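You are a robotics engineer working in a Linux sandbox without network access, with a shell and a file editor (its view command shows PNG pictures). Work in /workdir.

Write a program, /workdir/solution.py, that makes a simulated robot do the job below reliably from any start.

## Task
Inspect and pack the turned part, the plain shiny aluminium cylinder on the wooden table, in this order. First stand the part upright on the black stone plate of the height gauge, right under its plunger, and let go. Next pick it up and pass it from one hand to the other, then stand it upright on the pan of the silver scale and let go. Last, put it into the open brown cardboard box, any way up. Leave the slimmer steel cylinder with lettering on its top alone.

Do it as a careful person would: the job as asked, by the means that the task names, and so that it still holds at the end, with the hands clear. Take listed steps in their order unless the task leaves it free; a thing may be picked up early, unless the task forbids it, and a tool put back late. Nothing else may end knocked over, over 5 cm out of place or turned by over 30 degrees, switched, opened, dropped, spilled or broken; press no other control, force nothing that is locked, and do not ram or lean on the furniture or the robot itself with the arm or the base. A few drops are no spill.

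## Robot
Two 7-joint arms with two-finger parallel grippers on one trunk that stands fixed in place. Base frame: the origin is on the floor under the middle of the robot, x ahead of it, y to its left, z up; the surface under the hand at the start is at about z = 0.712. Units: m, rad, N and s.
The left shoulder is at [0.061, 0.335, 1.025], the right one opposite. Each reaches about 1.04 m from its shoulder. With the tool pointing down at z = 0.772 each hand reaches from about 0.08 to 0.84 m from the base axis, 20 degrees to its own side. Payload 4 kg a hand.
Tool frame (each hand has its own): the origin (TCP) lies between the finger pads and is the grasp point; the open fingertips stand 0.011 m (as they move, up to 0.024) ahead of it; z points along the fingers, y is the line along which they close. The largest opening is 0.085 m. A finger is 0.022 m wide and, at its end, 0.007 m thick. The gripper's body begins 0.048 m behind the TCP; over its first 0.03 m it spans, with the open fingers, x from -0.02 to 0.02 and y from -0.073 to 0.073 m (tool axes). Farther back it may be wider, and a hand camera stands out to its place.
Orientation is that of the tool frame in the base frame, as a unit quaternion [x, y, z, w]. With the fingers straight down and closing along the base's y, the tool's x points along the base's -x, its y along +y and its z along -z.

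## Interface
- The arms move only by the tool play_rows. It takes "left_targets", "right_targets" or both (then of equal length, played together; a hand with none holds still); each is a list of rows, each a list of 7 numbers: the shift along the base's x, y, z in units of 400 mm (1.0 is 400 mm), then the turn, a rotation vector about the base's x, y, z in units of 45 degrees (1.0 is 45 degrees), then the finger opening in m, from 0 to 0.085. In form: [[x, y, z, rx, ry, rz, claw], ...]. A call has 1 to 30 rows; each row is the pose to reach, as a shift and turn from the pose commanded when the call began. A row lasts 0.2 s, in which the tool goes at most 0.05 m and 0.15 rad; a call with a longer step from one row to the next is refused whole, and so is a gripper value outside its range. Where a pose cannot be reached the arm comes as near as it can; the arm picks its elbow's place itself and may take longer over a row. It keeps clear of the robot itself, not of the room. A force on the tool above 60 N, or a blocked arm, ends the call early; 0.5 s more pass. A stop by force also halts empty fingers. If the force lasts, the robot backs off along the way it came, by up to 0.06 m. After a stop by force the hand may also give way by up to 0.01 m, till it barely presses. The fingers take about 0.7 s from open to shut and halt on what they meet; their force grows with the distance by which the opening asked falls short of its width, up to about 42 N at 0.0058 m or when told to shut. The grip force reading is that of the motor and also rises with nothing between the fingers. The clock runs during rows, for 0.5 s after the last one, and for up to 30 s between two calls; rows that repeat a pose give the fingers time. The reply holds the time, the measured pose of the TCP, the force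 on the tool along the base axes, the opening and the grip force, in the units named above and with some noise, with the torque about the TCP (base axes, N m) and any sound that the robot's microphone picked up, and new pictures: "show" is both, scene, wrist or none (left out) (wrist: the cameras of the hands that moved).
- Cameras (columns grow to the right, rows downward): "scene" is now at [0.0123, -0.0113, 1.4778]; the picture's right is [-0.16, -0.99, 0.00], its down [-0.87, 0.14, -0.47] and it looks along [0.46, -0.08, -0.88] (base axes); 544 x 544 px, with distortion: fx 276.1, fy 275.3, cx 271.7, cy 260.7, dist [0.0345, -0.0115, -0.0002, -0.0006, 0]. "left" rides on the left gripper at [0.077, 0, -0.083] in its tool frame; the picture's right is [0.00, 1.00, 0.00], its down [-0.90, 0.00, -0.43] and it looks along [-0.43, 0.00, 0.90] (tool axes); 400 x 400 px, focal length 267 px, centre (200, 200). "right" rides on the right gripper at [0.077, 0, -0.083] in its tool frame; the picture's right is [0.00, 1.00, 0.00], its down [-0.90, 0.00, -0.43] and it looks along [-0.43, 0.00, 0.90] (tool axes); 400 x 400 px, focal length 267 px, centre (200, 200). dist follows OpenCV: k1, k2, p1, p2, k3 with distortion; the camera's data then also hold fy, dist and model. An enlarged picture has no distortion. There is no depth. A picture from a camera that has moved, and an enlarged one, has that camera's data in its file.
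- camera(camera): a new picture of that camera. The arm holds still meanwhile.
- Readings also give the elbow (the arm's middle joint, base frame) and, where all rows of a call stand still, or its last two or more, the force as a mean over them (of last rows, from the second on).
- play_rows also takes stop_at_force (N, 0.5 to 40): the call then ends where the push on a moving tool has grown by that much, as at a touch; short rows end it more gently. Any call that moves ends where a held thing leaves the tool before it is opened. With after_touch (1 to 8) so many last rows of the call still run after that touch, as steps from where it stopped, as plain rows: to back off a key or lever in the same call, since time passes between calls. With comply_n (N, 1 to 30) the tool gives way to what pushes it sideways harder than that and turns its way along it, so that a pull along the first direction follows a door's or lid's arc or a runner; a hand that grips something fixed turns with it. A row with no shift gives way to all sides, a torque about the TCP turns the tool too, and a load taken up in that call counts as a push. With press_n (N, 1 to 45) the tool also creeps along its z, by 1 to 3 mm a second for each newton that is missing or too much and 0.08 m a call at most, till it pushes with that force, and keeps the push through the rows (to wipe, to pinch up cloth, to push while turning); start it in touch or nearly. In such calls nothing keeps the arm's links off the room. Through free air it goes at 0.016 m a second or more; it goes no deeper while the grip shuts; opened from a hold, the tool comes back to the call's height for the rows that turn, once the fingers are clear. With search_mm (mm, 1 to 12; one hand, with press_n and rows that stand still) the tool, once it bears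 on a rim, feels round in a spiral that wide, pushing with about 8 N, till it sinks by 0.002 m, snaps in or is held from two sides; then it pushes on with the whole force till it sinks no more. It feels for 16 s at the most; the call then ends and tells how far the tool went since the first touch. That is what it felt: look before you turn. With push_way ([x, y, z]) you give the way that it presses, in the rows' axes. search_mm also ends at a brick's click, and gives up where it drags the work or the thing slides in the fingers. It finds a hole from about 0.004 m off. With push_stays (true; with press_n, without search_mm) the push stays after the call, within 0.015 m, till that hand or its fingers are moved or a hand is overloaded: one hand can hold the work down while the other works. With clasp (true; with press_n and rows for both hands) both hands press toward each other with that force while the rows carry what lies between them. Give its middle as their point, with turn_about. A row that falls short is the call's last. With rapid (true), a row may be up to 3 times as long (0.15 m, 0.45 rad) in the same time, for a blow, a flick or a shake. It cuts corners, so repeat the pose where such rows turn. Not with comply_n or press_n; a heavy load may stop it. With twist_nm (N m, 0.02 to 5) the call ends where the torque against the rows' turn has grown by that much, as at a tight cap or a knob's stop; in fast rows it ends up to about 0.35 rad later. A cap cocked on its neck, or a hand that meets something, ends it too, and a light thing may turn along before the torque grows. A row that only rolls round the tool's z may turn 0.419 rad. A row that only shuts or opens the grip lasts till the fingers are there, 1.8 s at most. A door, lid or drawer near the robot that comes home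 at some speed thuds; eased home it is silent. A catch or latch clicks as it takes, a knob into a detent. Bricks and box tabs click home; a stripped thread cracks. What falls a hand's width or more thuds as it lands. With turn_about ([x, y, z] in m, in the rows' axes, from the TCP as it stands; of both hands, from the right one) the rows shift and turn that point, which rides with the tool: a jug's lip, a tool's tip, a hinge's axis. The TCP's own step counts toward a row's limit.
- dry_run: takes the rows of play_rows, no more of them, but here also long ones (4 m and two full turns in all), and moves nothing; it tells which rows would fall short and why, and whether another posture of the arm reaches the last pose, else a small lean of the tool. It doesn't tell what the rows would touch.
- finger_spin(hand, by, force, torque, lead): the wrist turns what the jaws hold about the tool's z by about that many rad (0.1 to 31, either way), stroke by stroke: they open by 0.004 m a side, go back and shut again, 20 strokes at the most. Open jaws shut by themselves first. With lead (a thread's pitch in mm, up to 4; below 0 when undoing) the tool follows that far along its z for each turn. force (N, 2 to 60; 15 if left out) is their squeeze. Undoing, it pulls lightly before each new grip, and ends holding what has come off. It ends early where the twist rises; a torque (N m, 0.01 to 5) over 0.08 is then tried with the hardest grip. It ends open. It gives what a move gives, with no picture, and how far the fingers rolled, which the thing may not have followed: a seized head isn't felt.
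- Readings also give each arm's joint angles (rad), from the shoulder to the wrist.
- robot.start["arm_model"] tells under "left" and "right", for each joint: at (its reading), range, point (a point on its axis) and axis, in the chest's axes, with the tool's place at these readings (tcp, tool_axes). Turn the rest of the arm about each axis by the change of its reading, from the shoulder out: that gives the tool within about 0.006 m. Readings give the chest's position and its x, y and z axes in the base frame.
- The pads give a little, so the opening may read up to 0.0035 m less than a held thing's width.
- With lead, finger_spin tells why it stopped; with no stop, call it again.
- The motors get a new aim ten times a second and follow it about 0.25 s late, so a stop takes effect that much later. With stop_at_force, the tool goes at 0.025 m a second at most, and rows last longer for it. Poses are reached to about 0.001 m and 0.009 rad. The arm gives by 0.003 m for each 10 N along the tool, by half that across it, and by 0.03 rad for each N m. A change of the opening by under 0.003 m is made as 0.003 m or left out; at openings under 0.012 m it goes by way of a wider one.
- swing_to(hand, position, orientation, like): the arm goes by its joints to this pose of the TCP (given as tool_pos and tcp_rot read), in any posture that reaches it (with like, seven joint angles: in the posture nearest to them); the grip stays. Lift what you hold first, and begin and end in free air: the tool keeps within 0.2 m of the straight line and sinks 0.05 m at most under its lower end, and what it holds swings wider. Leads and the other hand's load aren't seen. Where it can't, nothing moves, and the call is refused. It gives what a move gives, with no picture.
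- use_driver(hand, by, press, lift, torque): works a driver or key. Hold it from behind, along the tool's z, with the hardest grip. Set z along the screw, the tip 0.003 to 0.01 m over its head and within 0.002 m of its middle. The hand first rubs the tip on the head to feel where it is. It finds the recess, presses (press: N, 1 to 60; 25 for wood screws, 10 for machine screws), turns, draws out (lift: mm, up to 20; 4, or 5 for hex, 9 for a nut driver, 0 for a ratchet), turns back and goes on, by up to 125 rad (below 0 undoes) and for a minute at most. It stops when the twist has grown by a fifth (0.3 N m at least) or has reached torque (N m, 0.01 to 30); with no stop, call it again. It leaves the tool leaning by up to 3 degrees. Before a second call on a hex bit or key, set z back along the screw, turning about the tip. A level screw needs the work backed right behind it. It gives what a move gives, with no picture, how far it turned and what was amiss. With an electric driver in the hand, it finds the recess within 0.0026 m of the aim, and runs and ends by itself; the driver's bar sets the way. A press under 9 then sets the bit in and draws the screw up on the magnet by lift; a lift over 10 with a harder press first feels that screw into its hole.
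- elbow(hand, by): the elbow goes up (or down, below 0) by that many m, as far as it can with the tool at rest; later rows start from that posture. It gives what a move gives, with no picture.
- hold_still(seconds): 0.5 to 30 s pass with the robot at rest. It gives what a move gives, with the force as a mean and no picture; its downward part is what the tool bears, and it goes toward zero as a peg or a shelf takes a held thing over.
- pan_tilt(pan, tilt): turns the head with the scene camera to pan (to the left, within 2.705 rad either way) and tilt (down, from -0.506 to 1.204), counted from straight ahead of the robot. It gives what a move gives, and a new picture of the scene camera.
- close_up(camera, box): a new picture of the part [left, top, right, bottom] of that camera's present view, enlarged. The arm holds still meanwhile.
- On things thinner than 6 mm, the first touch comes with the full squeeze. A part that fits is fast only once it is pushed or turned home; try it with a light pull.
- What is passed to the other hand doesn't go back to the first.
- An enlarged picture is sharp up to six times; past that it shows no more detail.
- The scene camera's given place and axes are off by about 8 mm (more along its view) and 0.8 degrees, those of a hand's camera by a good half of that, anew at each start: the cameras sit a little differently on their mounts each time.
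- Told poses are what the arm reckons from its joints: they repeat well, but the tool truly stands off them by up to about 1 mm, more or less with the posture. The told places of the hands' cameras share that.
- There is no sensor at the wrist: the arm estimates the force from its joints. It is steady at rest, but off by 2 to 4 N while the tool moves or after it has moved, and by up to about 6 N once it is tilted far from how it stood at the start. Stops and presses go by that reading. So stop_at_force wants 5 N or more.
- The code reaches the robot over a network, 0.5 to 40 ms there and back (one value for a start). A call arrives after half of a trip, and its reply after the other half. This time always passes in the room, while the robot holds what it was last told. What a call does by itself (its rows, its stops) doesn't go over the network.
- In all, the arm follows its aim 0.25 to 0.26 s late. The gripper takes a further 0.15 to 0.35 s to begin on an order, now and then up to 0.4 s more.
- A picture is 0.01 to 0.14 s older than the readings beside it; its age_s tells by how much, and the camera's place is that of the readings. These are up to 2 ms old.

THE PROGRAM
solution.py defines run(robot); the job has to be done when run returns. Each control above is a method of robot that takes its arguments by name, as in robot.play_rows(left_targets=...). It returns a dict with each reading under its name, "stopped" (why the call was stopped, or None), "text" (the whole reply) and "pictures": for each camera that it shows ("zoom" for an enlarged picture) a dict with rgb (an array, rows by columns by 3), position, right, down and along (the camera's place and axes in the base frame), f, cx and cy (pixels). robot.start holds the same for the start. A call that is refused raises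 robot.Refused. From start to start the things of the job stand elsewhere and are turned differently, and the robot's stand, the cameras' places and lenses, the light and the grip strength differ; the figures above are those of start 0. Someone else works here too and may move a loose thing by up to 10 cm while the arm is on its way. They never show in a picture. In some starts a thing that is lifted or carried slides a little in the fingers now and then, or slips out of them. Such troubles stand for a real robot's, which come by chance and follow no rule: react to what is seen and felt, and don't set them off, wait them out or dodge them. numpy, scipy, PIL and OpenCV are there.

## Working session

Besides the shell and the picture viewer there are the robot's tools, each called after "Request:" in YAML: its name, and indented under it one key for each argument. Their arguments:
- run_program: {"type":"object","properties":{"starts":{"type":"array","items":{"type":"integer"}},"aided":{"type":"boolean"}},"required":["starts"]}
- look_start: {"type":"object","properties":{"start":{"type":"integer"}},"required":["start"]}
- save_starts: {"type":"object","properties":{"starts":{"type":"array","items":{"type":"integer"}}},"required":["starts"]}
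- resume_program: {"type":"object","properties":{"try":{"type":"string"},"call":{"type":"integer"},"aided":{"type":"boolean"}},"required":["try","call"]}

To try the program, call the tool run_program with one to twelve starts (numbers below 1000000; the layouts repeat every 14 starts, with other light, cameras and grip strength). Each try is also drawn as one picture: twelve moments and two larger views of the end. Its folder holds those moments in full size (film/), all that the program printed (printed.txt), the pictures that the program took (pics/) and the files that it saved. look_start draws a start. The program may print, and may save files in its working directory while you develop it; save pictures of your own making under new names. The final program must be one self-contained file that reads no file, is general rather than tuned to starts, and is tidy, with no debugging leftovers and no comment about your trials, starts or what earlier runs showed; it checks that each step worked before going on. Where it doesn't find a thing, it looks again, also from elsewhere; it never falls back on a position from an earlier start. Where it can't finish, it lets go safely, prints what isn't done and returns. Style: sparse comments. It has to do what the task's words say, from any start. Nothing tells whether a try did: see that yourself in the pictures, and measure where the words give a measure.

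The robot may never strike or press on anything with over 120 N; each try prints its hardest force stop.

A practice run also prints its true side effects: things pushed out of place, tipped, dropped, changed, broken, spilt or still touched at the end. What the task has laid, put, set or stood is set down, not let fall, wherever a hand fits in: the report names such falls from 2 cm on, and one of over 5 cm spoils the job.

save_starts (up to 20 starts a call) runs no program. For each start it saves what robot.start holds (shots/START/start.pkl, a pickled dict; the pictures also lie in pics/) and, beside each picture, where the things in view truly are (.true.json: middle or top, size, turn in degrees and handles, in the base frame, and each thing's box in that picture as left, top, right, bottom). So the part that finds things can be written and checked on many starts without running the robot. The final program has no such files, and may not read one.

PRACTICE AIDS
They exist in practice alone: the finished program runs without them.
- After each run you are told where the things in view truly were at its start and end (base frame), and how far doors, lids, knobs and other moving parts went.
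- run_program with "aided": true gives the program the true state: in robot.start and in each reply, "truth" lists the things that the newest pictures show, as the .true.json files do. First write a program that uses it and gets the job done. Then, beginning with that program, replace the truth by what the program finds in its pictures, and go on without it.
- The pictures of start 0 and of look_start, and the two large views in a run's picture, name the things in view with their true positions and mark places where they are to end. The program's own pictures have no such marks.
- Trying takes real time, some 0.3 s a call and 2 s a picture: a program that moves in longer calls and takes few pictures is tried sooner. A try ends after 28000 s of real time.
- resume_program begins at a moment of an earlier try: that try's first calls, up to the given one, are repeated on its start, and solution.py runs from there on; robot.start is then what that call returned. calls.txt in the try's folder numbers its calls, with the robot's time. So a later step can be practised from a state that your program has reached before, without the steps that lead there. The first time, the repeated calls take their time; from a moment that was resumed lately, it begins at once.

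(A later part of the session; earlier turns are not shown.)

```bash
cd /workdir; ls; ls dev runs; wc -l dev/*.py; cat dev/p1_model.py
```

```text
dev
pics
runs
shots
solution.py
start0
tmp
dev:
base.py
ex1.py
ex2.py
kin.py
meas.py
mock.py
mont.py
p1_model.py
p2_arm.py
p3_aided.py
p4_job.py
p5_dev.py
sheet.py
t1.py
t2.py

runs:
002_start1
003_start0
004_start0
005_start0
006_start0
007_start0
008_start1
008_start10
008_start11
008_start13
008_start2
008_start3
008_start4
008_start5
008_start6
008_start7
008_start8
008_start9
   48 dev/base.py
   28 dev/ex1.py
   24 dev/ex2.py
   32 dev/kin.py
    6 dev/meas.py
   81 dev/mock.py
    9 dev/mont.py
  261 dev/p1_model.py
  121 dev/p2_arm.py
   50 dev/p3_aided.py
  394 dev/p4_job.py
   12 dev/p5_dev.py
    9 dev/sheet.py
    8 dev/t1.py
   12 dev/t2.py
 1095 total
"""Gauge, hand over, weigh and pack the turned aluminium part."""
from collections import namedtuple
from itertools import product

import cv2
import numpy as np
from scipy.ndimage import gaussian_filter1d, map_coordinates
from scipy.optimize import least_squares
from scipy.spatial.transform import Rotation

# Sizes in m. The gauge's own x runs from its free end to its column; the scale's keys lie at its +y.
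TABLE = 0.712
PART_R, PART_H = 0.0325, 0.068
MASTER_R = 0.025
PLATE = (0.15, 0.08, 0.04)
SCALE = (0.085, 0.11, 0.018)
BOX = (0.084, 0.047, 0.078)
BOX_FLOOR = 0.004
UNDER_PLUNGER = (0.0375, 0.0)
PLATE_REST = (-0.08, 0.0)
PAN = (0.0, -0.018)

OPEN = 0.085
HANDOVER_HEIGHT = 0.064
UP = np.array([0.0, 0.0, 1.0])
RING = np.array([(np.cos(a), np.sin(a), 0) for a in np.arange(12) * np.pi / 6])

# Each solid: x, y, half length, half width, corner radius, foot and top over the thing's foot.
SOLIDS = {
    "part": [(0, 0, PART_R, PART_R, PART_R, 0, PART_H)],
    "lying": [(0, 0, PART_H / 2, PART_R, 0, 0, 2 * PART_R)],
    "master": [(0, 0, MASTER_R, MASTER_R, MASTER_R, 0, PART_H)],
    "scale": [(0, 0, SCALE[0], SCALE[1], 0.02, 0, SCALE[2] + 0.002)],
    "gauge": [(0, 0, PLATE[0], PLATE[1], 0, 0, PLATE[2]),
              (0.038, 0, 0.019, 0.031, 0.005, 0.158, 0.228),
              (0.083, 0, 0.054, 0.02, 0, 0.137, 0.161),
              (0.115, 0, 0.014, 0.014, 0.014, 0, 0.24),
              (0.115, 0, 0.023, 0.023, 0.023, 0, 0.05)],
    "box": [(s * (BOX[0] - 0.002), 0, 0.002, BOX[1], 0, 0, BOX[2]) for s in (-1, 1)]
           + [(0, s * (BOX[1] - 0.002), BOX[0], 0.002, 0, 0, BOX[2]) for s in (-1, 1)],
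}

Pose = namedtuple("Pose", "p R")


class Trouble(Exception):
    """A step did not work."""


class Place(namedtuple("Place", "x y yaw z", defaults=(0.0, TABLE))):
    """Where the foot of a thing stands."""

    @property
    def p(self):
        return np.array([self.x, self.y, self.z])

    def at(self, x, y, z=0.0):
        c, s = np.cos(self.yaw), np.sin(self.yaw)
        return np.stack(np.broadcast_arrays(self.x + c * x - s * y, self.y + s * x + c * y, self.z + z), -1)

    def local(self, points):
        return (points - self.p) @ yawed(self.yaw)


def yawed(angle):
    c, s = np.cos(angle), np.sin(angle)
    return np.array([[c, -s, 0], [s, c, 0], [0, 0, 1]])


def turned(rotvec):
    return Rotation.from_rotvec(rotvec).as_matrix()


def turn_between(a, b):
    return Rotation.from_matrix(b @ a.T).as_rotvec()


def wrapped(angle):
    return (angle + np.pi) % (2 * np.pi) - np.pi


def level_gap(a, b):
    return np.linalg.norm((a - b)[..., :2], axis=-1)


def pointing(heading, pitch, camera_up=True):
    """Tool axes for fingers that point along a heading, pitched down, and close level."""
    z = np.array([np.cos(pitch), 0, -np.sin(pitch)])
    y = np.array([0.0, -1.0 if camera_up else 1.0, 0.0])
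    return yawed(heading) @ np.column_stack([np.cross(y, z), y, z])


class Grip(namedtuple("Grip", "pitch camera_up height back", defaults=(0.0,))):
    """A way to hold the standing part."""

    def pose(self, foot, heading):
        return backed(Pose(foot + self.height * UP, pointing(heading, self.pitch, self.camera_up)), self.back)


SIDE_GRIP = Grip(np.radians(22), True, 0.024, 0.003)


def backed(pose, by):
    return Pose(pose.p - by * pose.R[:, 2], pose.R)


def raised(pose, by):
    return Pose(pose.p + by * UP, pose.R)


def between(poses, step=0.04, turn=0.13):
    """Evenly spaced poses on the straight legs through the given ones."""
    out = [poses[0]]
    for a, b in zip(poses, poses[1:]):
        shift, spin = b.p - a.p, turn_between(a.R, b.R)
        n = int(max(1, np.ceil(np.linalg.norm(shift) / step), np.ceil(np.linalg.norm(spin) / turn)))
        out += [Pose(a.p + shift * i / n, turned(spin * i / n) @ a.R) for i in range(1, n + 1)]
    return out


def hand_balls(opening):
    """Balls (x, y, z, radius in tool axes) that cover a hand."""
    w = opening / 2
    balls = [(0, 0, z, r) for z, r in ((-0.068, 0.02), (-0.09, 0.022), (-0.135, 0.041), (-0.17, 0.042),
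                                       (-0.21, 0.047), (-0.26, 0.047), (-0.31, 0.05))]
    balls += [(0.09, 0, -0.104, 0.02), (0.06, 0, -0.12, 0.012), (0.062, 0, -0.16, 0.02)]
    for s in (-1, 1):
        balls += [(x, s * (w + 0.004), z, 0.005) for x in (-0.006, 0.006) for z in (0.012, 0.0)]
        balls += [(0, s * (w + 0.006), -0.016, 0.011), (0, s * (w + 0.012), -0.035, 0.015),
                  (0, s * 0.035, -0.06, 0.02), (0, s * 0.035, -0.09, 0.02), (0.062, s * 0.03, -0.16, 0.02)]
        balls += [(0, s * 0.059, z, 0.015) for z in (-0.05, -0.07, -0.09)]
        balls += [(-0.044, s * 0.008, z, 0.012) for z in (-0.1, -0.116)]
    return np.array(balls)


def distance(points, things):
    """How far each point is from the nearest of the things."""
    nearest = np.full(points.shape[:-1], 9.0)
    for name, place in things.items():
        q = place.local(points)
        for x, y, a, b, r, foot, top in SOLIDS[name]:
            dx, dy = np.abs(q[..., 0] - x) - a + r, np.abs(q[..., 1] - y) - b + r
            side = np.hypot(np.maximum(dx, 0), np.maximum(dy, 0)) + np.minimum(np.maximum(dx, dy), 0) - r
            over = np.maximum(foot - q[..., 2], q[..., 2] - top)
            gap = np.hypot(np.maximum(side, 0), np.maximum(over, 0)) + np.minimum(np.maximum(side, over), 0)
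            nearest = np.minimum(nearest, gap)
    return nearest


def ground(things, points):
    """The height of what a part would stand on at these points."""
    level = np.full(np.shape(points)[:-1], TABLE)
    for name, size, top in (("gauge", PLATE, PLATE[2]), ("scale", SCALE, SCALE[2]), ("box", BOX, BOX_FLOOR)):
        if name in things:
            inside = (np.abs(things[name].local(points)[..., :2]) < size[:2]).all(-1)
            level = np.where(inside, TABLE + top, level)
    return level[()]


def part_room(feet, things):
    """The least room between the things and a part with its foot at any of these points."""
    body = np.vstack([PART_R * RING + z * UP for z in (0, PART_H / 2, PART_H)] + [0.5 * PART_R * RING, 0 * UP])
    return distance(np.reshape(feet, (-1, 1, 3)) + body, things).min()


def clearance(poses, things, opening=OPEN):
    """The least room between a hand at any of the poses and the things or the table."""
    balls = hand_balls(opening)
    points = np.array([pose.p + balls[:, :3] @ pose.R.T for pose in poses])
    return (np.minimum(distance(points, things), points[..., 2] - TABLE) - balls[:, 3]).min()


class Chain:
    """The joints of one arm."""

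    def __init__(self, model, chest):
        self.at, self.limits = np.array(model["at"]), np.array(model["range"])
        self.points = np.array(model["point"]) + chest
        self.axes = np.array([a / np.linalg.norm(a) for a in model["axis"]])
        self.cross = [np.cross(np.eye(3), a) for a in self.axes]
        axes = Rotation.from_matrix(np.array(model["tool_axes"]).T).as_matrix()
        self.tool = Pose(np.array(model["tcp"]) + chest, axes)
        straight, points, axes = self.forward(np.zeros(7))
        self.shoulder, self.straight = points[1], straight.R
        self.lengths = np.diff([points[1, 2], points[3, 2], points[5, 2], straight.p[2]])
        self.signs = np.sign(axes[:, 1] + axes[:, 2])

    def forward(self, q):
        R, t, points, axes = np.eye(3), np.zeros(3), [], []
        for by, point, axis, k in zip(q - self.at, self.points, self.axes, self.cross):
            points.append(R @ point + t)
            axes.append(R @ axis)
            R = R @ (np.eye(3) + np.sin(by) * k + (1 - np.cos(by)) * k @ k)
            t = points[-1] - R @ point
        return Pose(R @ self.tool.p + t, R @ self.tool.R), np.array(points), np.array(axes)

    def solve(self, q, goal):
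        """The posture next to q that reaches the goal, or None."""
        for _ in range(12):
            pose, points, axes = self.forward(q)
            miss = np.r_[goal.p - pose.p, 0.3 * turn_between(pose.R, goal.R)]
            if np.linalg.norm(miss) < 5e-4:
                return q
            J = np.hstack([np.cross(axes, pose.p - points), 0.3 * axes]).T
            step = J.T @ np.linalg.solve(J @ J.T + 1e-4 * np.eye(6), miss)
            q = q + step * min(1, 0.3 / np.abs(step).max())
        return None

    def reaches(self, pose):
        return 0.29 < np.linalg.norm(backed(pose, self.lengths[2]).p - self.shoulder) < 0.70

    def postures(self, pose):
        """Postures for a pose, with the elbow up or out."""
        upper, fore, hand = self.lengths
        span = backed(pose, hand).p - self.shoulder
        far = np.linalg.norm(span)
        if not abs(upper - fore) < far < upper + fore:
            return
        way = span / far
        side = np.cross(UP, way) / np.hypot(*way[:2])
        lean = np.arccos((upper ** 2 + far ** 2 - fore ** 2) / (2 * upper * far))
        for swivel in np.sign(self.shoulder[1]) * np.array([0.45, 0.8, 0.1]):
            out = np.cos(swivel) * np.cross(way, side) + np.sin(swivel) * side
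            u = np.cos(lean) * way + np.sin(lean) * out
            f = (span - upper * u) / fore
            hinge = np.cross(u, f) / np.linalg.norm(np.cross(u, f))
            arm = Rotation.from_matrix(np.column_stack([np.cross(hinge, u), hinge, u])).as_euler("ZYZ")
            forearm = np.column_stack([np.cross(hinge, f), hinge, f])
            wrist = Rotation.from_matrix(forearm.T @ pose.R @ self.straight.T).as_euler("ZYZ")
            for joints in (wrist, wrist * [1, -1, 1] + [np.pi, 0, np.pi]):
                q = self.solve(wrapped(np.r_[arm, np.arccos(u @ f), joints] * self.signs), pose)
                if q is not None:
                    yield q

    def follow(self, q, poses):
        """The postures along a path, or None where a joint would come near its stop."""
        track = []
        for pose in between(poses, 0.06, 0.2):
            q = self.solve(q, pose)
            if q is None or np.minimum(q - self.limits[:, 0], self.limits[:, 1] - q).min() < 0.12:
                return None
            track.append(q)
        return track

    def link_room(self, track, things):
        joints = np.array([self.forward(q)[1] for q in track])
        points = np.concatenate([joints[:, 3] + s * (joints[:, 5] - joints[:, 3]) for s in np.linspace(0, 1, 5)])
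        return np.minimum(distance(points, things), points[:, 2] - TABLE).min() - 0.055

    def can_follow(self, q, poses, things):
        track = self.follow(q, poses)
        return bool(track) and self.link_room(track, things) > 0.03

    def posture_for(self, poses, things):
        """A posture at the first pose from which the arm can follow all the others, or None."""
        if not all(self.reaches(pose) for pose in poses):
            return None
        for q in sorted(self.postures(poses[0]), key=lambda q: abs(q[4]) > 1.9):
            if self.can_follow(q, poses, things):
                return q
        return None
```

```bash
cd /workdir; cat dev/p2_arm.py; cat dev/p3_aided.py; cat dev/p5_dev.py
```

```text
class Slipped(Trouble):
    """The part has left the fingers."""


class Arm:
    """Moves one hand and keeps its newest readings."""

    def __init__(self, robot, hand):
        self.robot, self.hand, self.reading = robot, hand, robot.start
        self.chain = Chain(robot.start["arm_model"][hand], np.array(robot.start["chest position"]))
        self.claw = OPEN
        self.hold = self.first_hold = None  # the middle of the held part's foot, in tool axes
        self.idle_force = self.force

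    @property
    def pose(self):
        turn = Rotation.from_quat(self.reading[self.hand + "_tcp_rot"])
        return Pose(np.array(self.reading[self.hand + "_tool_pos"]), turn.as_matrix())

    @property
    def joints(self):
        return np.array(self.reading[self.hand + "_joint angles"])

    @property
    def opening(self):
        return self.reading[self.hand + "_opening"]

    @property
    def force(self):
        return np.array(self.reading[self.hand + "_wrist_force"])

    @property
    def foot(self):
        return self.pose.p + self.pose.R @ self.hold

    def bearing(self, point):
        way = point - self.chain.shoulder
        return np.arctan2(way[1], way[0])

    def has_part(self):
        return 2 * PART_R - 0.007 < self.opening < 2 * PART_R + 0.005

    def play(self, rows, **options):
        self.reading = self.robot.play_rows(**{self.hand + "_targets": rows}, show="none", **options)
        if self.reading["stopped"] and "as was asked" not in self.reading["stopped"]: DEBUG("STOPPED", self.reading["stopped"], self.opening)
        stopped = self.reading["stopped"]
        if self.hold is not None and not self.has_part():
            self.hold = None
            raise Slipped("the part slipped out of the %s hand" % self.hand)
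        if stopped and "left the tool" in stopped:
            raise Trouble("the part came loose in the %s hand" % self.hand)
        return stopped

    def refresh(self):
        self.play([[0, 0, 0, 0, 0, 0, self.claw]])

    def keep(self, foot):
        self.hold = self.first_hold = self.pose.R.T @ (foot - self.pose.p)
        self.idle_force = self.force

    def move(self, *poses, step=0.04, turn=0.13, touch=None):
        """Go straight through the poses. Returns whether a touch ended the move."""
        options = {"stop_at_force": touch} if touch else {}
        path = between([self.pose, *poses], step, turn)
        for first in range(0, len(path) - 1, 30):
            base = path[first]
            rows = [np.r_[(pose.p - base.p) / 0.4, turn_between(base.R, pose.R) / (np.pi / 4), self.claw].tolist()
                    for pose in path[first + 1:first + 31]]
            stopped = self.play(rows, **options)
            if stopped and touch:
                return True
            if stopped:
                raise Trouble("the %s arm was stopped: %s" % (self.hand, stopped))
        if np.linalg.norm(self.pose.p - poses[-1].p) > 0.012:
            raise Trouble("the %s arm fell short" % self.hand)
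        return False

    def set_fingers(self, opening):
        self.claw = opening
        self.play([[0, 0, 0, 0, 0, 0, opening]] * 3)

    def let_go(self, opening=OPEN):
        self.hold = None
        self.set_fingers(opening)

    def travel(self, path, posture, things):
        """Bring the empty hand to the start of a path, over whatever stands between."""
        start, goal = self.pose, path[0]
        tightest = min(0.02, clearance([start, goal], things) - 0.002)
        if (np.linalg.norm(goal.p - start.p) < 0.2 and np.linalg.norm(turn_between(start.R, goal.R)) < 0.7
                and clearance(between([start, goal], 0.01), things) > tightest
                and self.chain.can_follow(self.joints, [start, *path], things)):
            self.move(goal, step=0.03)
            return
        lifts = sorted(product((0, 0.06, 0.12, 0.2, 0.3), repeat=2), key=sum)
        for margin, (rise, drop) in product((0.05, 0.025), lifts):
            a, b = raised(start, rise), raised(goal, drop)
            up, down = self.chain.follow(self.joints, [start, a]), self.chain.follow(posture, [goal, b])
            if not down or (rise and not up):
                continue
            track = np.linspace(up[-1] if rise else self.joints, down[-1], 25)
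            swing = [self.chain.forward(q)[0] for q in track]
            legs = between([start, a], 0.02) + between([b, goal], 0.02)
            if (min(clearance(swing, things), self.chain.link_room(track, things)) < margin
                    or clearance(legs, things) < tightest):
                continue
            if rise:
                self.move(a)
            try:
                self.reading = self.robot.swing_to(
                    hand=self.hand, position=b.p.tolist(), like=down[-1].tolist(),
                    orientation=Rotation.from_matrix(b.R).as_quat().tolist())
            except self.robot.Refused as why:
                DEBUG("refused", why)
                self.move(start)
                continue
            self.move(goal)
            return
        raise Trouble("no free way for the %s arm" % self.hand)


import pickle, time
def DEBUG(*a):
    with open('log.txt','a') as f: print(*a,file=f)
np.set_printoptions(precision=4, suppress=True, linewidth=160)
class Eyes:
    def __init__(self, robot):
        self.robot, self.things, self.log, self.true = robot, {}, [], {}
        self.read(robot.start)
    def on_table(self,p): return p[:,0]>0.3
    def read(self, r):
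        for t in r['truth']:
            n={'turned aluminium part':'part','small shipping box':'box','bench scale':'scale','steel setting master':'master','height gauge':'gauge'}.get(t['name'])
            if t['name']=='bench scale pan':
                y=wrapped(np.radians(t['yaw']-180)); self.true['scale']=Place(*Place(*t['top'][:2],y).at(0,0.018)[:2],y)
            if t['name']=='measuring spot':
                y=wrapped(np.radians(t['yaw']-180)); self.true['gauge']=Place(*Place(*t['top'][:2],y).at(-0.035,0)[:2],y)
            if n:
                pl=Place(t['centre'][0],t['centre'][1],wrapped(np.radians(t['yaw']-180)),t['foot_top_z'][0])
                self.true[n]=pl
                if n=='part': self.tilt=t['tilt']
    def note(self, arm, tag, cam=None, r=None):
        cam=cam or arm.hand
        r=r or self.robot.camera(camera=cam); self.read(r)
        if self.log and self.log[-1]['true']:
            for k,v in self.true.items():
                o=self.log[-1]['true'].get(k)
                if k!='part' and o and np.hypot(o[0]-v[0],o[1]-v[1])>0.004: DEBUG('MOVED-OTHER',k,np.array(v)-o,tag,arm.reading['time'])
        self.log.append(dict(tag=tag,cam=cam,pic=list(r['pictures'].values())[0],true={k:tuple(v) for k,v in self.true.items()},truth=r['truth'],pose=tuple(arm.pose),opening=arm.opening,hold=arm.hold))
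        return r
    def survey(self, left, right):
        self.robot.pan_tilt(pan=0,tilt=0.9)
        r=self.note(left,'survey','scene'); f=r['pictures']['scene']['f']; h=int(0.62*f)
        self.note(left,'surveyzoom','scene',self.robot.close_up(camera='scene',box=[272-h,272-h,272+h,272+h]))
        self.note(left,'park'); self.note(right,'park')
        self.things.update(self.true)
        if self.tilt>20: raise RuntimeError('lying')
        DEBUG({k:np.array(v) for k,v in self.things.items()})
    def measure(self, arm, name):
        self.note(arm,name)
        old=self.things[name]; self.things[name]=self.true[name]
        if np.linalg.norm(old.p-self.things[name].p)>0.003: DEBUG('MOVED',name,self.things[name].p-old.p,'tcp',arm.pose.p,'t',arm.reading['time'])
        return self.things[name]
    def measure_hold(self, arm):
        self.note(arm,'hold')
        new=arm.pose.R.T@(self.true['part'].p-arm.pose.p)
        DEBUG('hold',arm.hand,self.true['part'].p-arm.foot,'tilt',self.tilt,'open',arm.opening,'F',arm.force,'t',arm.reading['time'],'at',arm.foot)
        arm.hold=new
        return self.tilt<8


def run(robot):
    job = Job(robot)
    try:
        job.run()
        print("DONE")
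    except Trouble as e:
        print("TROUBLE", e, job.left.reading["stopped"], job.right.reading["stopped"])
        job.eyes.note(job.left, "trouble"); job.eyes.note(job.right, "trouble"); job.eyes.note(job.left, "trouble", "scene")
    finally:
        pickle.dump(job.eyes.log, open("shots.pkl", "wb"))
```

```bash
cd /workdir; cat dev/p4_job.py
```

```text
class Job:
    def __init__(self, robot):
        self.robot = robot
        self.left, self.right = Arm(robot, "left"), Arm(robot, "right")
        self.eyes = Eyes(robot)
        self.things = self.eyes.things
        self.passed = False
        self.planned = None

    @property
    def others(self):
        return {name: place for name, place in self.things.items() if name not in ("part", "lying")}

    # Planning

    def route(self, start, goal, hold):
        """Poses that carry the part low over the table and clear of the rest, or None."""
        shift = (goal.p - start.p) * [1, 1, 0]
        across = np.cross(UP, shift) / max(np.linalg.norm(shift), 1e-6)
        ends = [pose.p + pose.R @ hold for pose in (start, goal)]
        half = turned(turn_between(start.R, goal.R) / 2) @ start.R
        master = {name: place for name, place in self.things.items() if name == "master"}
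        lowest = max(ground(self.things, end) for end in ends) + 0.025
        found = []
        for detour in (0, 0.06, -0.06, 0.12, -0.12, 0.18, -0.18):
            via = Pose((start.p + goal.p) / 2 + detour * across, half)
            for height in lowest + np.arange(0, 0.12, 0.012):
                poses = [raised(pose, height - (pose.p + pose.R @ hold)[2]) for pose in (start, via, goal)]
                path = between(poses, 0.02)
                feet = np.array([pose.p + pose.R @ hold for pose in path])
                if min(part_room(feet, self.others), clearance(path, self.others, 2 * PART_R)) > 0.018:
                    feet[:, 2] = TABLE
                    over_master = distance(feet, master).min() < PART_R + 0.025
                    found.append((0.3 * abs(detour) + height + 0.1 * over_master, poses))
                    break
        return min(found, key=lambda f: f[0])[1] if found else None

    def approach_room(self, pose, length, opening=OPEN):
        return clearance(between([backed(pose, length), pose], 0.015), self.others, opening)

    def top_grip(self, arm, goal, headings, height):
        """The path and posture with which a hand takes the part from above and brings it to the goal."""
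        foot = self.things["part"].p
        turns = np.radians([0, 25, -25, 50, -50, 75, -75, 100, -100, 130, -130, 155, -155, 180])
        for room, pitch, camera_up in product((0.02, 0.005), np.radians([90, 75, 60, 50]), (True, False)):
            grip = Grip(pitch, camera_up, height)
            ends = [grip.pose(goal, heading) for heading in headings]
            ends = [end for end in ends if arm.chain.reaches(end) and arm.chain.reaches(raised(end, 0.08))
                    and self.approach_room(end, 0.08) > 0.008]
            for heading in arm.bearing(foot) + turns:
                pose = grip.pose(foot, heading)
                if not ends or not arm.chain.reaches(pose) or self.approach_room(pose, 0.14) < room:
                    continue
                for end in sorted(ends, key=lambda end: np.linalg.norm(turn_between(pose.R, end.R)))[:3]:
                    path = [backed(pose, 0.14), pose, raised(pose, 0.06), raised(end, 0.08), end]
                    if arm.chain.posture_for(path, self.others) is None:
                        continue
                    path[2:4] = self.route(pose, end, pose.R.T @ (foot - pose.p)) or []
                    posture = arm.chain.posture_for(path, self.others) if len(path) > 3 else None
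                    if posture is not None:
                        DEBUG("top grip", arm.hand, np.degrees([pitch, heading]), camera_up, room, posture)
                        return path, posture
        return None

    def side_grip(self):
        """The path and posture with which the left hand takes the part low from the side, on the plate."""
        gauge, foot = self.things["gauge"], self.things["part"].p
        if abs(foot[2] - gauge.z - PLATE[2]) > 0.005 or gauge.local(foot)[0] > UNDER_PLUNGER[0] + 0.015:
            return None
        places = foot, gauge.at(*UNDER_PLUNGER, PLATE[2]), gauge.at(*PLATE_REST, PLATE[2])
        for heading in gauge.yaw + np.radians([-35, -45, -20, -55, 0, -70, 20, -90, 40, 60, 90]):
            pose, under, rest = (SIDE_GRIP.pose(place, heading) for place in places)
            path = [backed(pose, 0.09), pose, under, backed(under, 0.09), under, rest]
            if clearance(between(path, 0.015), self.others) > 0.003:
                posture = self.left.chain.posture_for(path, self.others)
                if posture is not None:
                    DEBUG("side grip", np.degrees(heading), posture)
                    return path, posture
        return None

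    def meeting(self):
        """The left hand's pose for the hand-over, and the right hand's path from there to the scale."""
        left, right = self.left, self.right
        pan = self.things["scale"].at(*PAN, SCALE[2])
        start, hold, here = left.pose, left.hold, left.foot
        spots = np.array([(x, y, TABLE) for x in np.arange(0.36, 0.78, 0.03) for y in np.arange(-0.21, 0.25, 0.03)])
        cost = level_gap(spots, here) + level_gap(spots, pan) + 5 * np.maximum(0, 0.11 - distance(spots, self.others))
        for spot in spots[np.argsort(cost)]:
            for height, heading, pitch in product((0.05, 0.075, 0.1), np.radians([-70, -90, -50]), np.radians([62, 52])):
                foot = spot + height * UP
                R = pointing(heading, SIDE_GRIP.pitch)
                grip = Grip(pitch, False, HANDOVER_HEIGHT)
                give, take = Pose(foot - R @ hold, R), grip.pose(foot, heading + np.pi)
                if not (left.chain.reaches(give) and right.chain.reaches(take)):
                    continue
                if min(self.approach_room(give, 0.1), self.approach_room(take, 0.12)) < 0.02:
                    continue
                there = self.route(start, give, hold)
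                if not there or not left.chain.can_follow(left.joints, [start, *there, give, backed(give, 0.1)], self.others):
                    continue
                for turn in np.radians([30, 45, 15, 60]):
                    end = grip.pose(pan, right.bearing(pan) + turn)
                    onward = right.chain.reaches(end) and self.route(take, end, take.R.T @ (foot - take.p))
                    path = [backed(take, 0.12), take, *(onward or []), end]
                    posture = right.chain.posture_for(path, self.others) if onward else None
                    if posture is not None:
                        DEBUG("meeting", foot, np.degrees([heading, pitch, turn]), posture)
                        return give, path, posture
        raise Trouble("the hands find no place to meet")

    def turning_grip(self, arm):
        """The path and posture with which a hand takes the lying part and stands it up on bare table."""
        lying = self.things["lying"]
        middle = lying.p + PART_R * UP
        spot = self.free_spot(middle, 0.05) + PART_H / 2 * UP
        for top, pitch, way, camera_up in product((0, np.pi), np.radians([45, 55, 35]), (0, np.pi), (True, False)):
            pose = backed(Pose(middle, pointing(lying.yaw + top + way, pitch, camera_up)), 0.008)
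            upright = turned(np.cross(yawed(lying.yaw + top)[:, 0], UP) * np.pi / 2) @ pose.R
            if upright[2, 2] > -0.5 or self.approach_room(pose, 0.14) < 0.003:
                continue
            for turn in np.radians([0, 45, -45, 90, -90, 135, -135]):
                end = backed(Pose(spot, yawed(turn) @ upright), 0.008)
                lift = 0.04 if level_gap(spot, middle) < 0.02 else 0.11
                path = [backed(pose, 0.14), pose, raised(pose, lift), raised(end, lift), end, backed(end, 0.09)]
                if clearance(between(path[2:]), self.others) > 0.005:
                    posture = arm.chain.posture_for(path, self.others)
                    if posture is not None:
                        return path, posture
        return None

    def free_spot(self, near, room):
        """The nearest place on bare table with that much room around the part."""
        steps = np.arange(-0.2, 0.201, 0.01)
        spots = np.array([(near[0] + x, near[1] + y, TABLE) for x in steps for y in steps])
        spots = spots[(distance(spots, self.others) > PART_R + room) & self.eyes.on_table(spots)]
        if not len(spots):
            raise Trouble("no bare table near the part")
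        return spots[np.argmin(level_gap(spots, near))]

    # Moves

    def go(self, arm, poses):
        """Take an empty hand to the first of the poses that suits it."""
        for pose in poses:
            posture = arm.chain.posture_for([pose], self.things)
            if posture is not None and clearance([pose], self.things) > 0.04:
                arm.travel([pose], posture, self.things)
                return
        raise Trouble("the %s arm has no pose to go to" % arm.hand)

    def park(self, arm):
        side = np.sign(arm.chain.shoulder[1])
        pose = Pose(np.array([0.4, 0.5 * side, 1.08]), pointing(0.3 * side, np.pi / 2))
        if np.linalg.norm(arm.pose.p - pose.p) > 0.02:
            self.go(arm, [pose])

    def inspect(self, arm, name):
        """Measure a thing from above with the camera of an empty hand."""
        middle = self.things[name].p + 0.04 * UP
        axes = [pointing(arm.bearing(middle) + turn, pitch)
                for pitch, turn in product(np.radians([60, 45, 30]), np.radians([0, 30, -30, 60, -60, 90, -90, 135, -135]))]
        self.go(arm, [backed(Pose(middle, R), 0.24) for R in axes])
        if not self.eyes.measure(arm, name):
            raise Trouble("the %s is not where it was" % name)

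    def take(self, arm, plan, name="part"):
        """Grip the part, looking on the way whether it is still there. Returns the planned path."""
        for _ in range(4):
            found = plan()
            if not found:
                raise Trouble("the %s hand finds no grip on the part" % arm.hand)
            path, posture = found
            arm.travel(path, posture, self.things)
            pose = path[1]
            for back, leeway in ((0.06, 0.015), (0, 0.008), (None, 0.004)):
                before = self.things[name]
                seen = self.eyes.measure(arm, name)
                if not seen or np.linalg.norm(seen.p - before.p) > leeway:
                    break
                pose = Pose(pose.p + seen.p - before.p, pose.R)
                if back is None:
                    arm.set_fingers(0.0)
                    DEBUG("grip", arm.opening, arm.reading[arm.hand + "_grasp_force"], arm.force)
                    if arm.has_part():
                        arm.keep(self.things.pop(name).p)
                        return path
                    arm.let_go()
                elif arm.move(backed(pose, back), step=0.02 if back else 0.005, touch=None if back else 10):
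                    break
            DEBUG("take again", seen and seen.p - before.p)
            arm.move(Pose(path[0].p, arm.pose.R), step=0.02)
            if not self.eyes.measure(arm, name):
                raise Trouble("the part is not where it was")
        raise Trouble("the %s hand could not grip the part" % arm.hand)

    def check_hold(self, arm, slack):
        if not self.eyes.measure_hold(arm) or np.linalg.norm(arm.hold - arm.first_hold) > slack:
            raise Trouble("the part has slid in the %s hand" % arm.hand)

    def carry(self, arm, foot, R, slack):
        """Bring the held part over a place, in short legs, watching how it sits in the fingers."""
        hold = arm.hold
        route = self.route(arm.pose, Pose(foot - R @ hold, R), hold)
        if not route:
            raise Trouble("no free way for the part")
        for pose in between(route, 0.06, 0.6):
            arm.move(Pose(pose.p + pose.R @ (hold - arm.hold), pose.R), step=0.02, turn=0.1)
            self.check_hold(arm, slack)

    def lower(self, arm, level):
        """Lower the held part till it bears on something. Returns whether it does."""
        down = raised(arm.pose, level - arm.foot[2])
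        if arm.pose.p[2] > down.p[2] + 0.004 and arm.move(raised(down, 0.004), step=0.005, touch=8):
            return True
        return arm.move(raised(down, -0.008), step=0.001, touch=7)

    def release(self, arm, opening=OPEN):
        foot = arm.foot
        self.things["part"] = Place(*foot[:2], 0.0, ground(self.things, foot))
        arm.let_go(opening)

    def set_down(self, arm, foot, opening=OPEN):
        """Stand the held part at the place that it hangs over, and let go."""
        arm.move(Pose(arm.pose.p + (foot - arm.foot) * [1, 1, 0], arm.pose.R))
        for _ in range(3):
            touched = self.lower(arm, foot[2])
            self.check_hold(arm, 0.04)
            DEBUG("set down", touched, arm.foot - foot, arm.force)
            if touched and abs(arm.foot[2] - foot[2]) < 0.004:
                self.release(arm, opening)
                return
            if arm.force[2] - arm.idle_force[2] > 4:
                break
        raise Trouble("the part did not come to rest where it should")

    def slide(self, foot):
        """Slide the part over the plate, so that it meets only the plunger's tapered tip."""
        arm = self.left
        if arm.move(Pose(arm.pose.p + (foot - arm.foot) * [1, 1, 0] + 0.001 * UP, arm.pose.R), step=0.005, touch=15):
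            raise Trouble("the part caught on the gauge")
        DEBUG("slid", arm.foot - foot, arm.force)

    def confirm(self, arm, foot, within):
        """Draw the hand back and see whether the part stands by itself at its place."""
        arm.move(backed(arm.pose, 0.09), step=0.015)
        self.robot.hold_still(seconds=1.5)
        part = self.eyes.measure(arm, "part")
        DEBUG("confirm", part and part.p - foot)
        return part and np.linalg.norm(part.p - foot) < within

    def stand_up(self, arm):
        path = self.take(arm, lambda: self.turning_grip(arm), "lying")
        arm.move(*path[2:4], step=0.02, turn=0.1)
        arm.keep(arm.pose.p + 0.008 * arm.pose.R[:, 2] - PART_H / 2 * UP)
        self.check_hold(arm, 0.02)
        self.set_down(arm, np.r_[arm.foot[:2], TABLE])
        arm.move(backed(arm.pose, 0.09), step=0.02)

    def bring(self, arm, goal, headings, height):
        """Take the part from above, wherever it is, and carry it over the goal."""
        if "lying" in self.things:
            self.stand_up(arm)
        path = self.take(arm, lambda: self.top_grip(arm, goal, headings, height))
        self.carry(arm, goal, path[-1].R, 0.02)

    def take_from_side(self):
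        """Grip the part low from the side, first standing it on the free end of the plate if need be."""
        arm = self.left
        if "lying" in self.things or not self.side_grip():
            rest = self.things["gauge"].at(*PLATE_REST, PLATE[2])
            self.bring(arm, rest, arm.bearing(rest) + np.radians([0, -20, 20, -40, 40, -60, 60]), 0.043)
            self.set_down(arm, rest)
            arm.move(backed(arm.pose, 0.09), step=0.02)
        self.take(arm, self.side_grip)
        self.check_hold(arm, 0.006)

    # The steps of the job

    def look_round(self):
        self.park(self.left)
        self.park(self.right)
        self.eyes.survey(self.left, self.right)

    def prepare(self):
        self.look_round()
        self.inspect(self.right, "box")
        self.inspect(self.right, "scale")
        self.park(self.right)
        self.inspect(self.left, "gauge")

    def gauge(self):
        self.take_from_side()
        under = self.things["gauge"].at(*UNDER_PLUNGER, PLATE[2])
        self.slide(under)
        self.release(self.left)
        if not self.confirm(self.left, under, 0.006):
            raise Trouble("the part is not under the plunger")

    def hand_over(self):
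        left, right = self.left, self.right
        if self.passed:
            return
        self.take_from_side()
        self.slide(self.things["gauge"].at(*PLATE_REST, PLATE[2]))
        give, path, posture = self.meeting()
        right.travel(path, posture, self.others)
        self.carry(left, give.p + give.R @ left.hold, give.R, 0.009)
        left.move(give, step=0.015)
        self.check_hold(left, 0.009)
        take = Pose(path[1].p + (left.foot - path[1].p) * [1, 1, 0], path[1].R)
        right.move(backed(take, 0.05), step=0.02)
        if right.move(take, step=0.005, touch=8):
            raise Trouble("the right hand met something")
        self.check_hold(left, 0.011)
        right.set_fingers(0.0)
        DEBUG("both", right.opening, right.force, right.reading["left_wrist_force"])
        if not right.has_part():
            raise Trouble("the right hand missed the part")
        right.keep(left.foot)
        left.let_go()
        left.move(backed(left.pose, 0.1), step=0.015)
        right.refresh()
        self.passed, self.planned = True, path[-1].R

    def weigh(self):
        arm = self.right
        pan = self.things["scale"].at(*PAN, SCALE[2])
        if arm.hold is None:
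            self.bring(arm, pan, arm.bearing(pan) + np.radians([0, -20, 20, -40, 40, -60, 60]), 0.043)
        else:
            self.check_hold(arm, 0.012)
            self.carry(arm, pan, self.planned, 0.012)
        self.eyes.measure(arm, "scale")
        self.set_down(arm, pan)
        if not self.confirm(arm, pan, 0.025):
            raise Trouble("the part is not on the pan")

    def pack(self):
        arm = self.right
        self.park(self.left)
        box = self.things["box"]
        floor = box.at(0, 0, BOX_FLOOR)
        self.bring(arm, floor, box.yaw + np.radians([90, -90, 75, 105, -75, -105]), 0.046)
        self.eyes.measure(arm, "box")
        self.set_down(arm, floor, 0.08)
        arm.move(raised(arm.pose, 0.05), step=0.01)
        arm.set_fingers(OPEN)
        if not self.confirm(arm, floor, 0.06):
            raise Trouble("the part is not in the box")

    def put_down(self, arm):
        """Stand a part that is badly held on the nearest flat place."""
        self.eyes.measure_hold(arm)
        foot = arm.foot
        rim = foot + 0.7 * PART_R * RING
        levels = ground(self.things, rim)
        if np.ptp(levels) > 0.001 or part_room(np.r_[foot[:2], levels[0] + 0.012], self.others) < 0.003:
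            spot = self.free_spot(foot, 0.02)
            arm.move(*(self.route(arm.pose, Pose(spot - arm.pose.R @ arm.hold, arm.pose.R), arm.hold) or [arm.pose]), step=0.015)
        self.lower(arm, ground(self.things, arm.foot) - 0.01)
        self.release(arm, 0.08)

    def clear_hands(self):
        """Let go of the part safely, and draw both hands back."""
        for arm in (self.right, self.left):
            try:
                arm.refresh()
                if arm.hold is not None:
                    self.put_down(arm)
            except Slipped:
                pass
            if arm.claw < 0.08:
                arm.let_go(0.08)
            if arm.pose.p[2] < TABLE + 0.2:
                arm.move(backed(arm.pose, 0.1), step=0.01, touch=20)
            arm.let_go()

    def attempt(self, step, tries):
        for _ in range(tries - 1):
            try:
                return step()
            except Trouble as why:
                DEBUG("TROUBLE", why, self.left.reading["time"], self.right.reading["time"])
                print("Trying again:", why)
                self.clear_hands()
                self.look_round()
        return step()

    def run(self):
        for step in (self.prepare, self.gauge, self.hand_over, self.weigh, self.pack):
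            self.attempt(step, 6)
        self.look_round()
```

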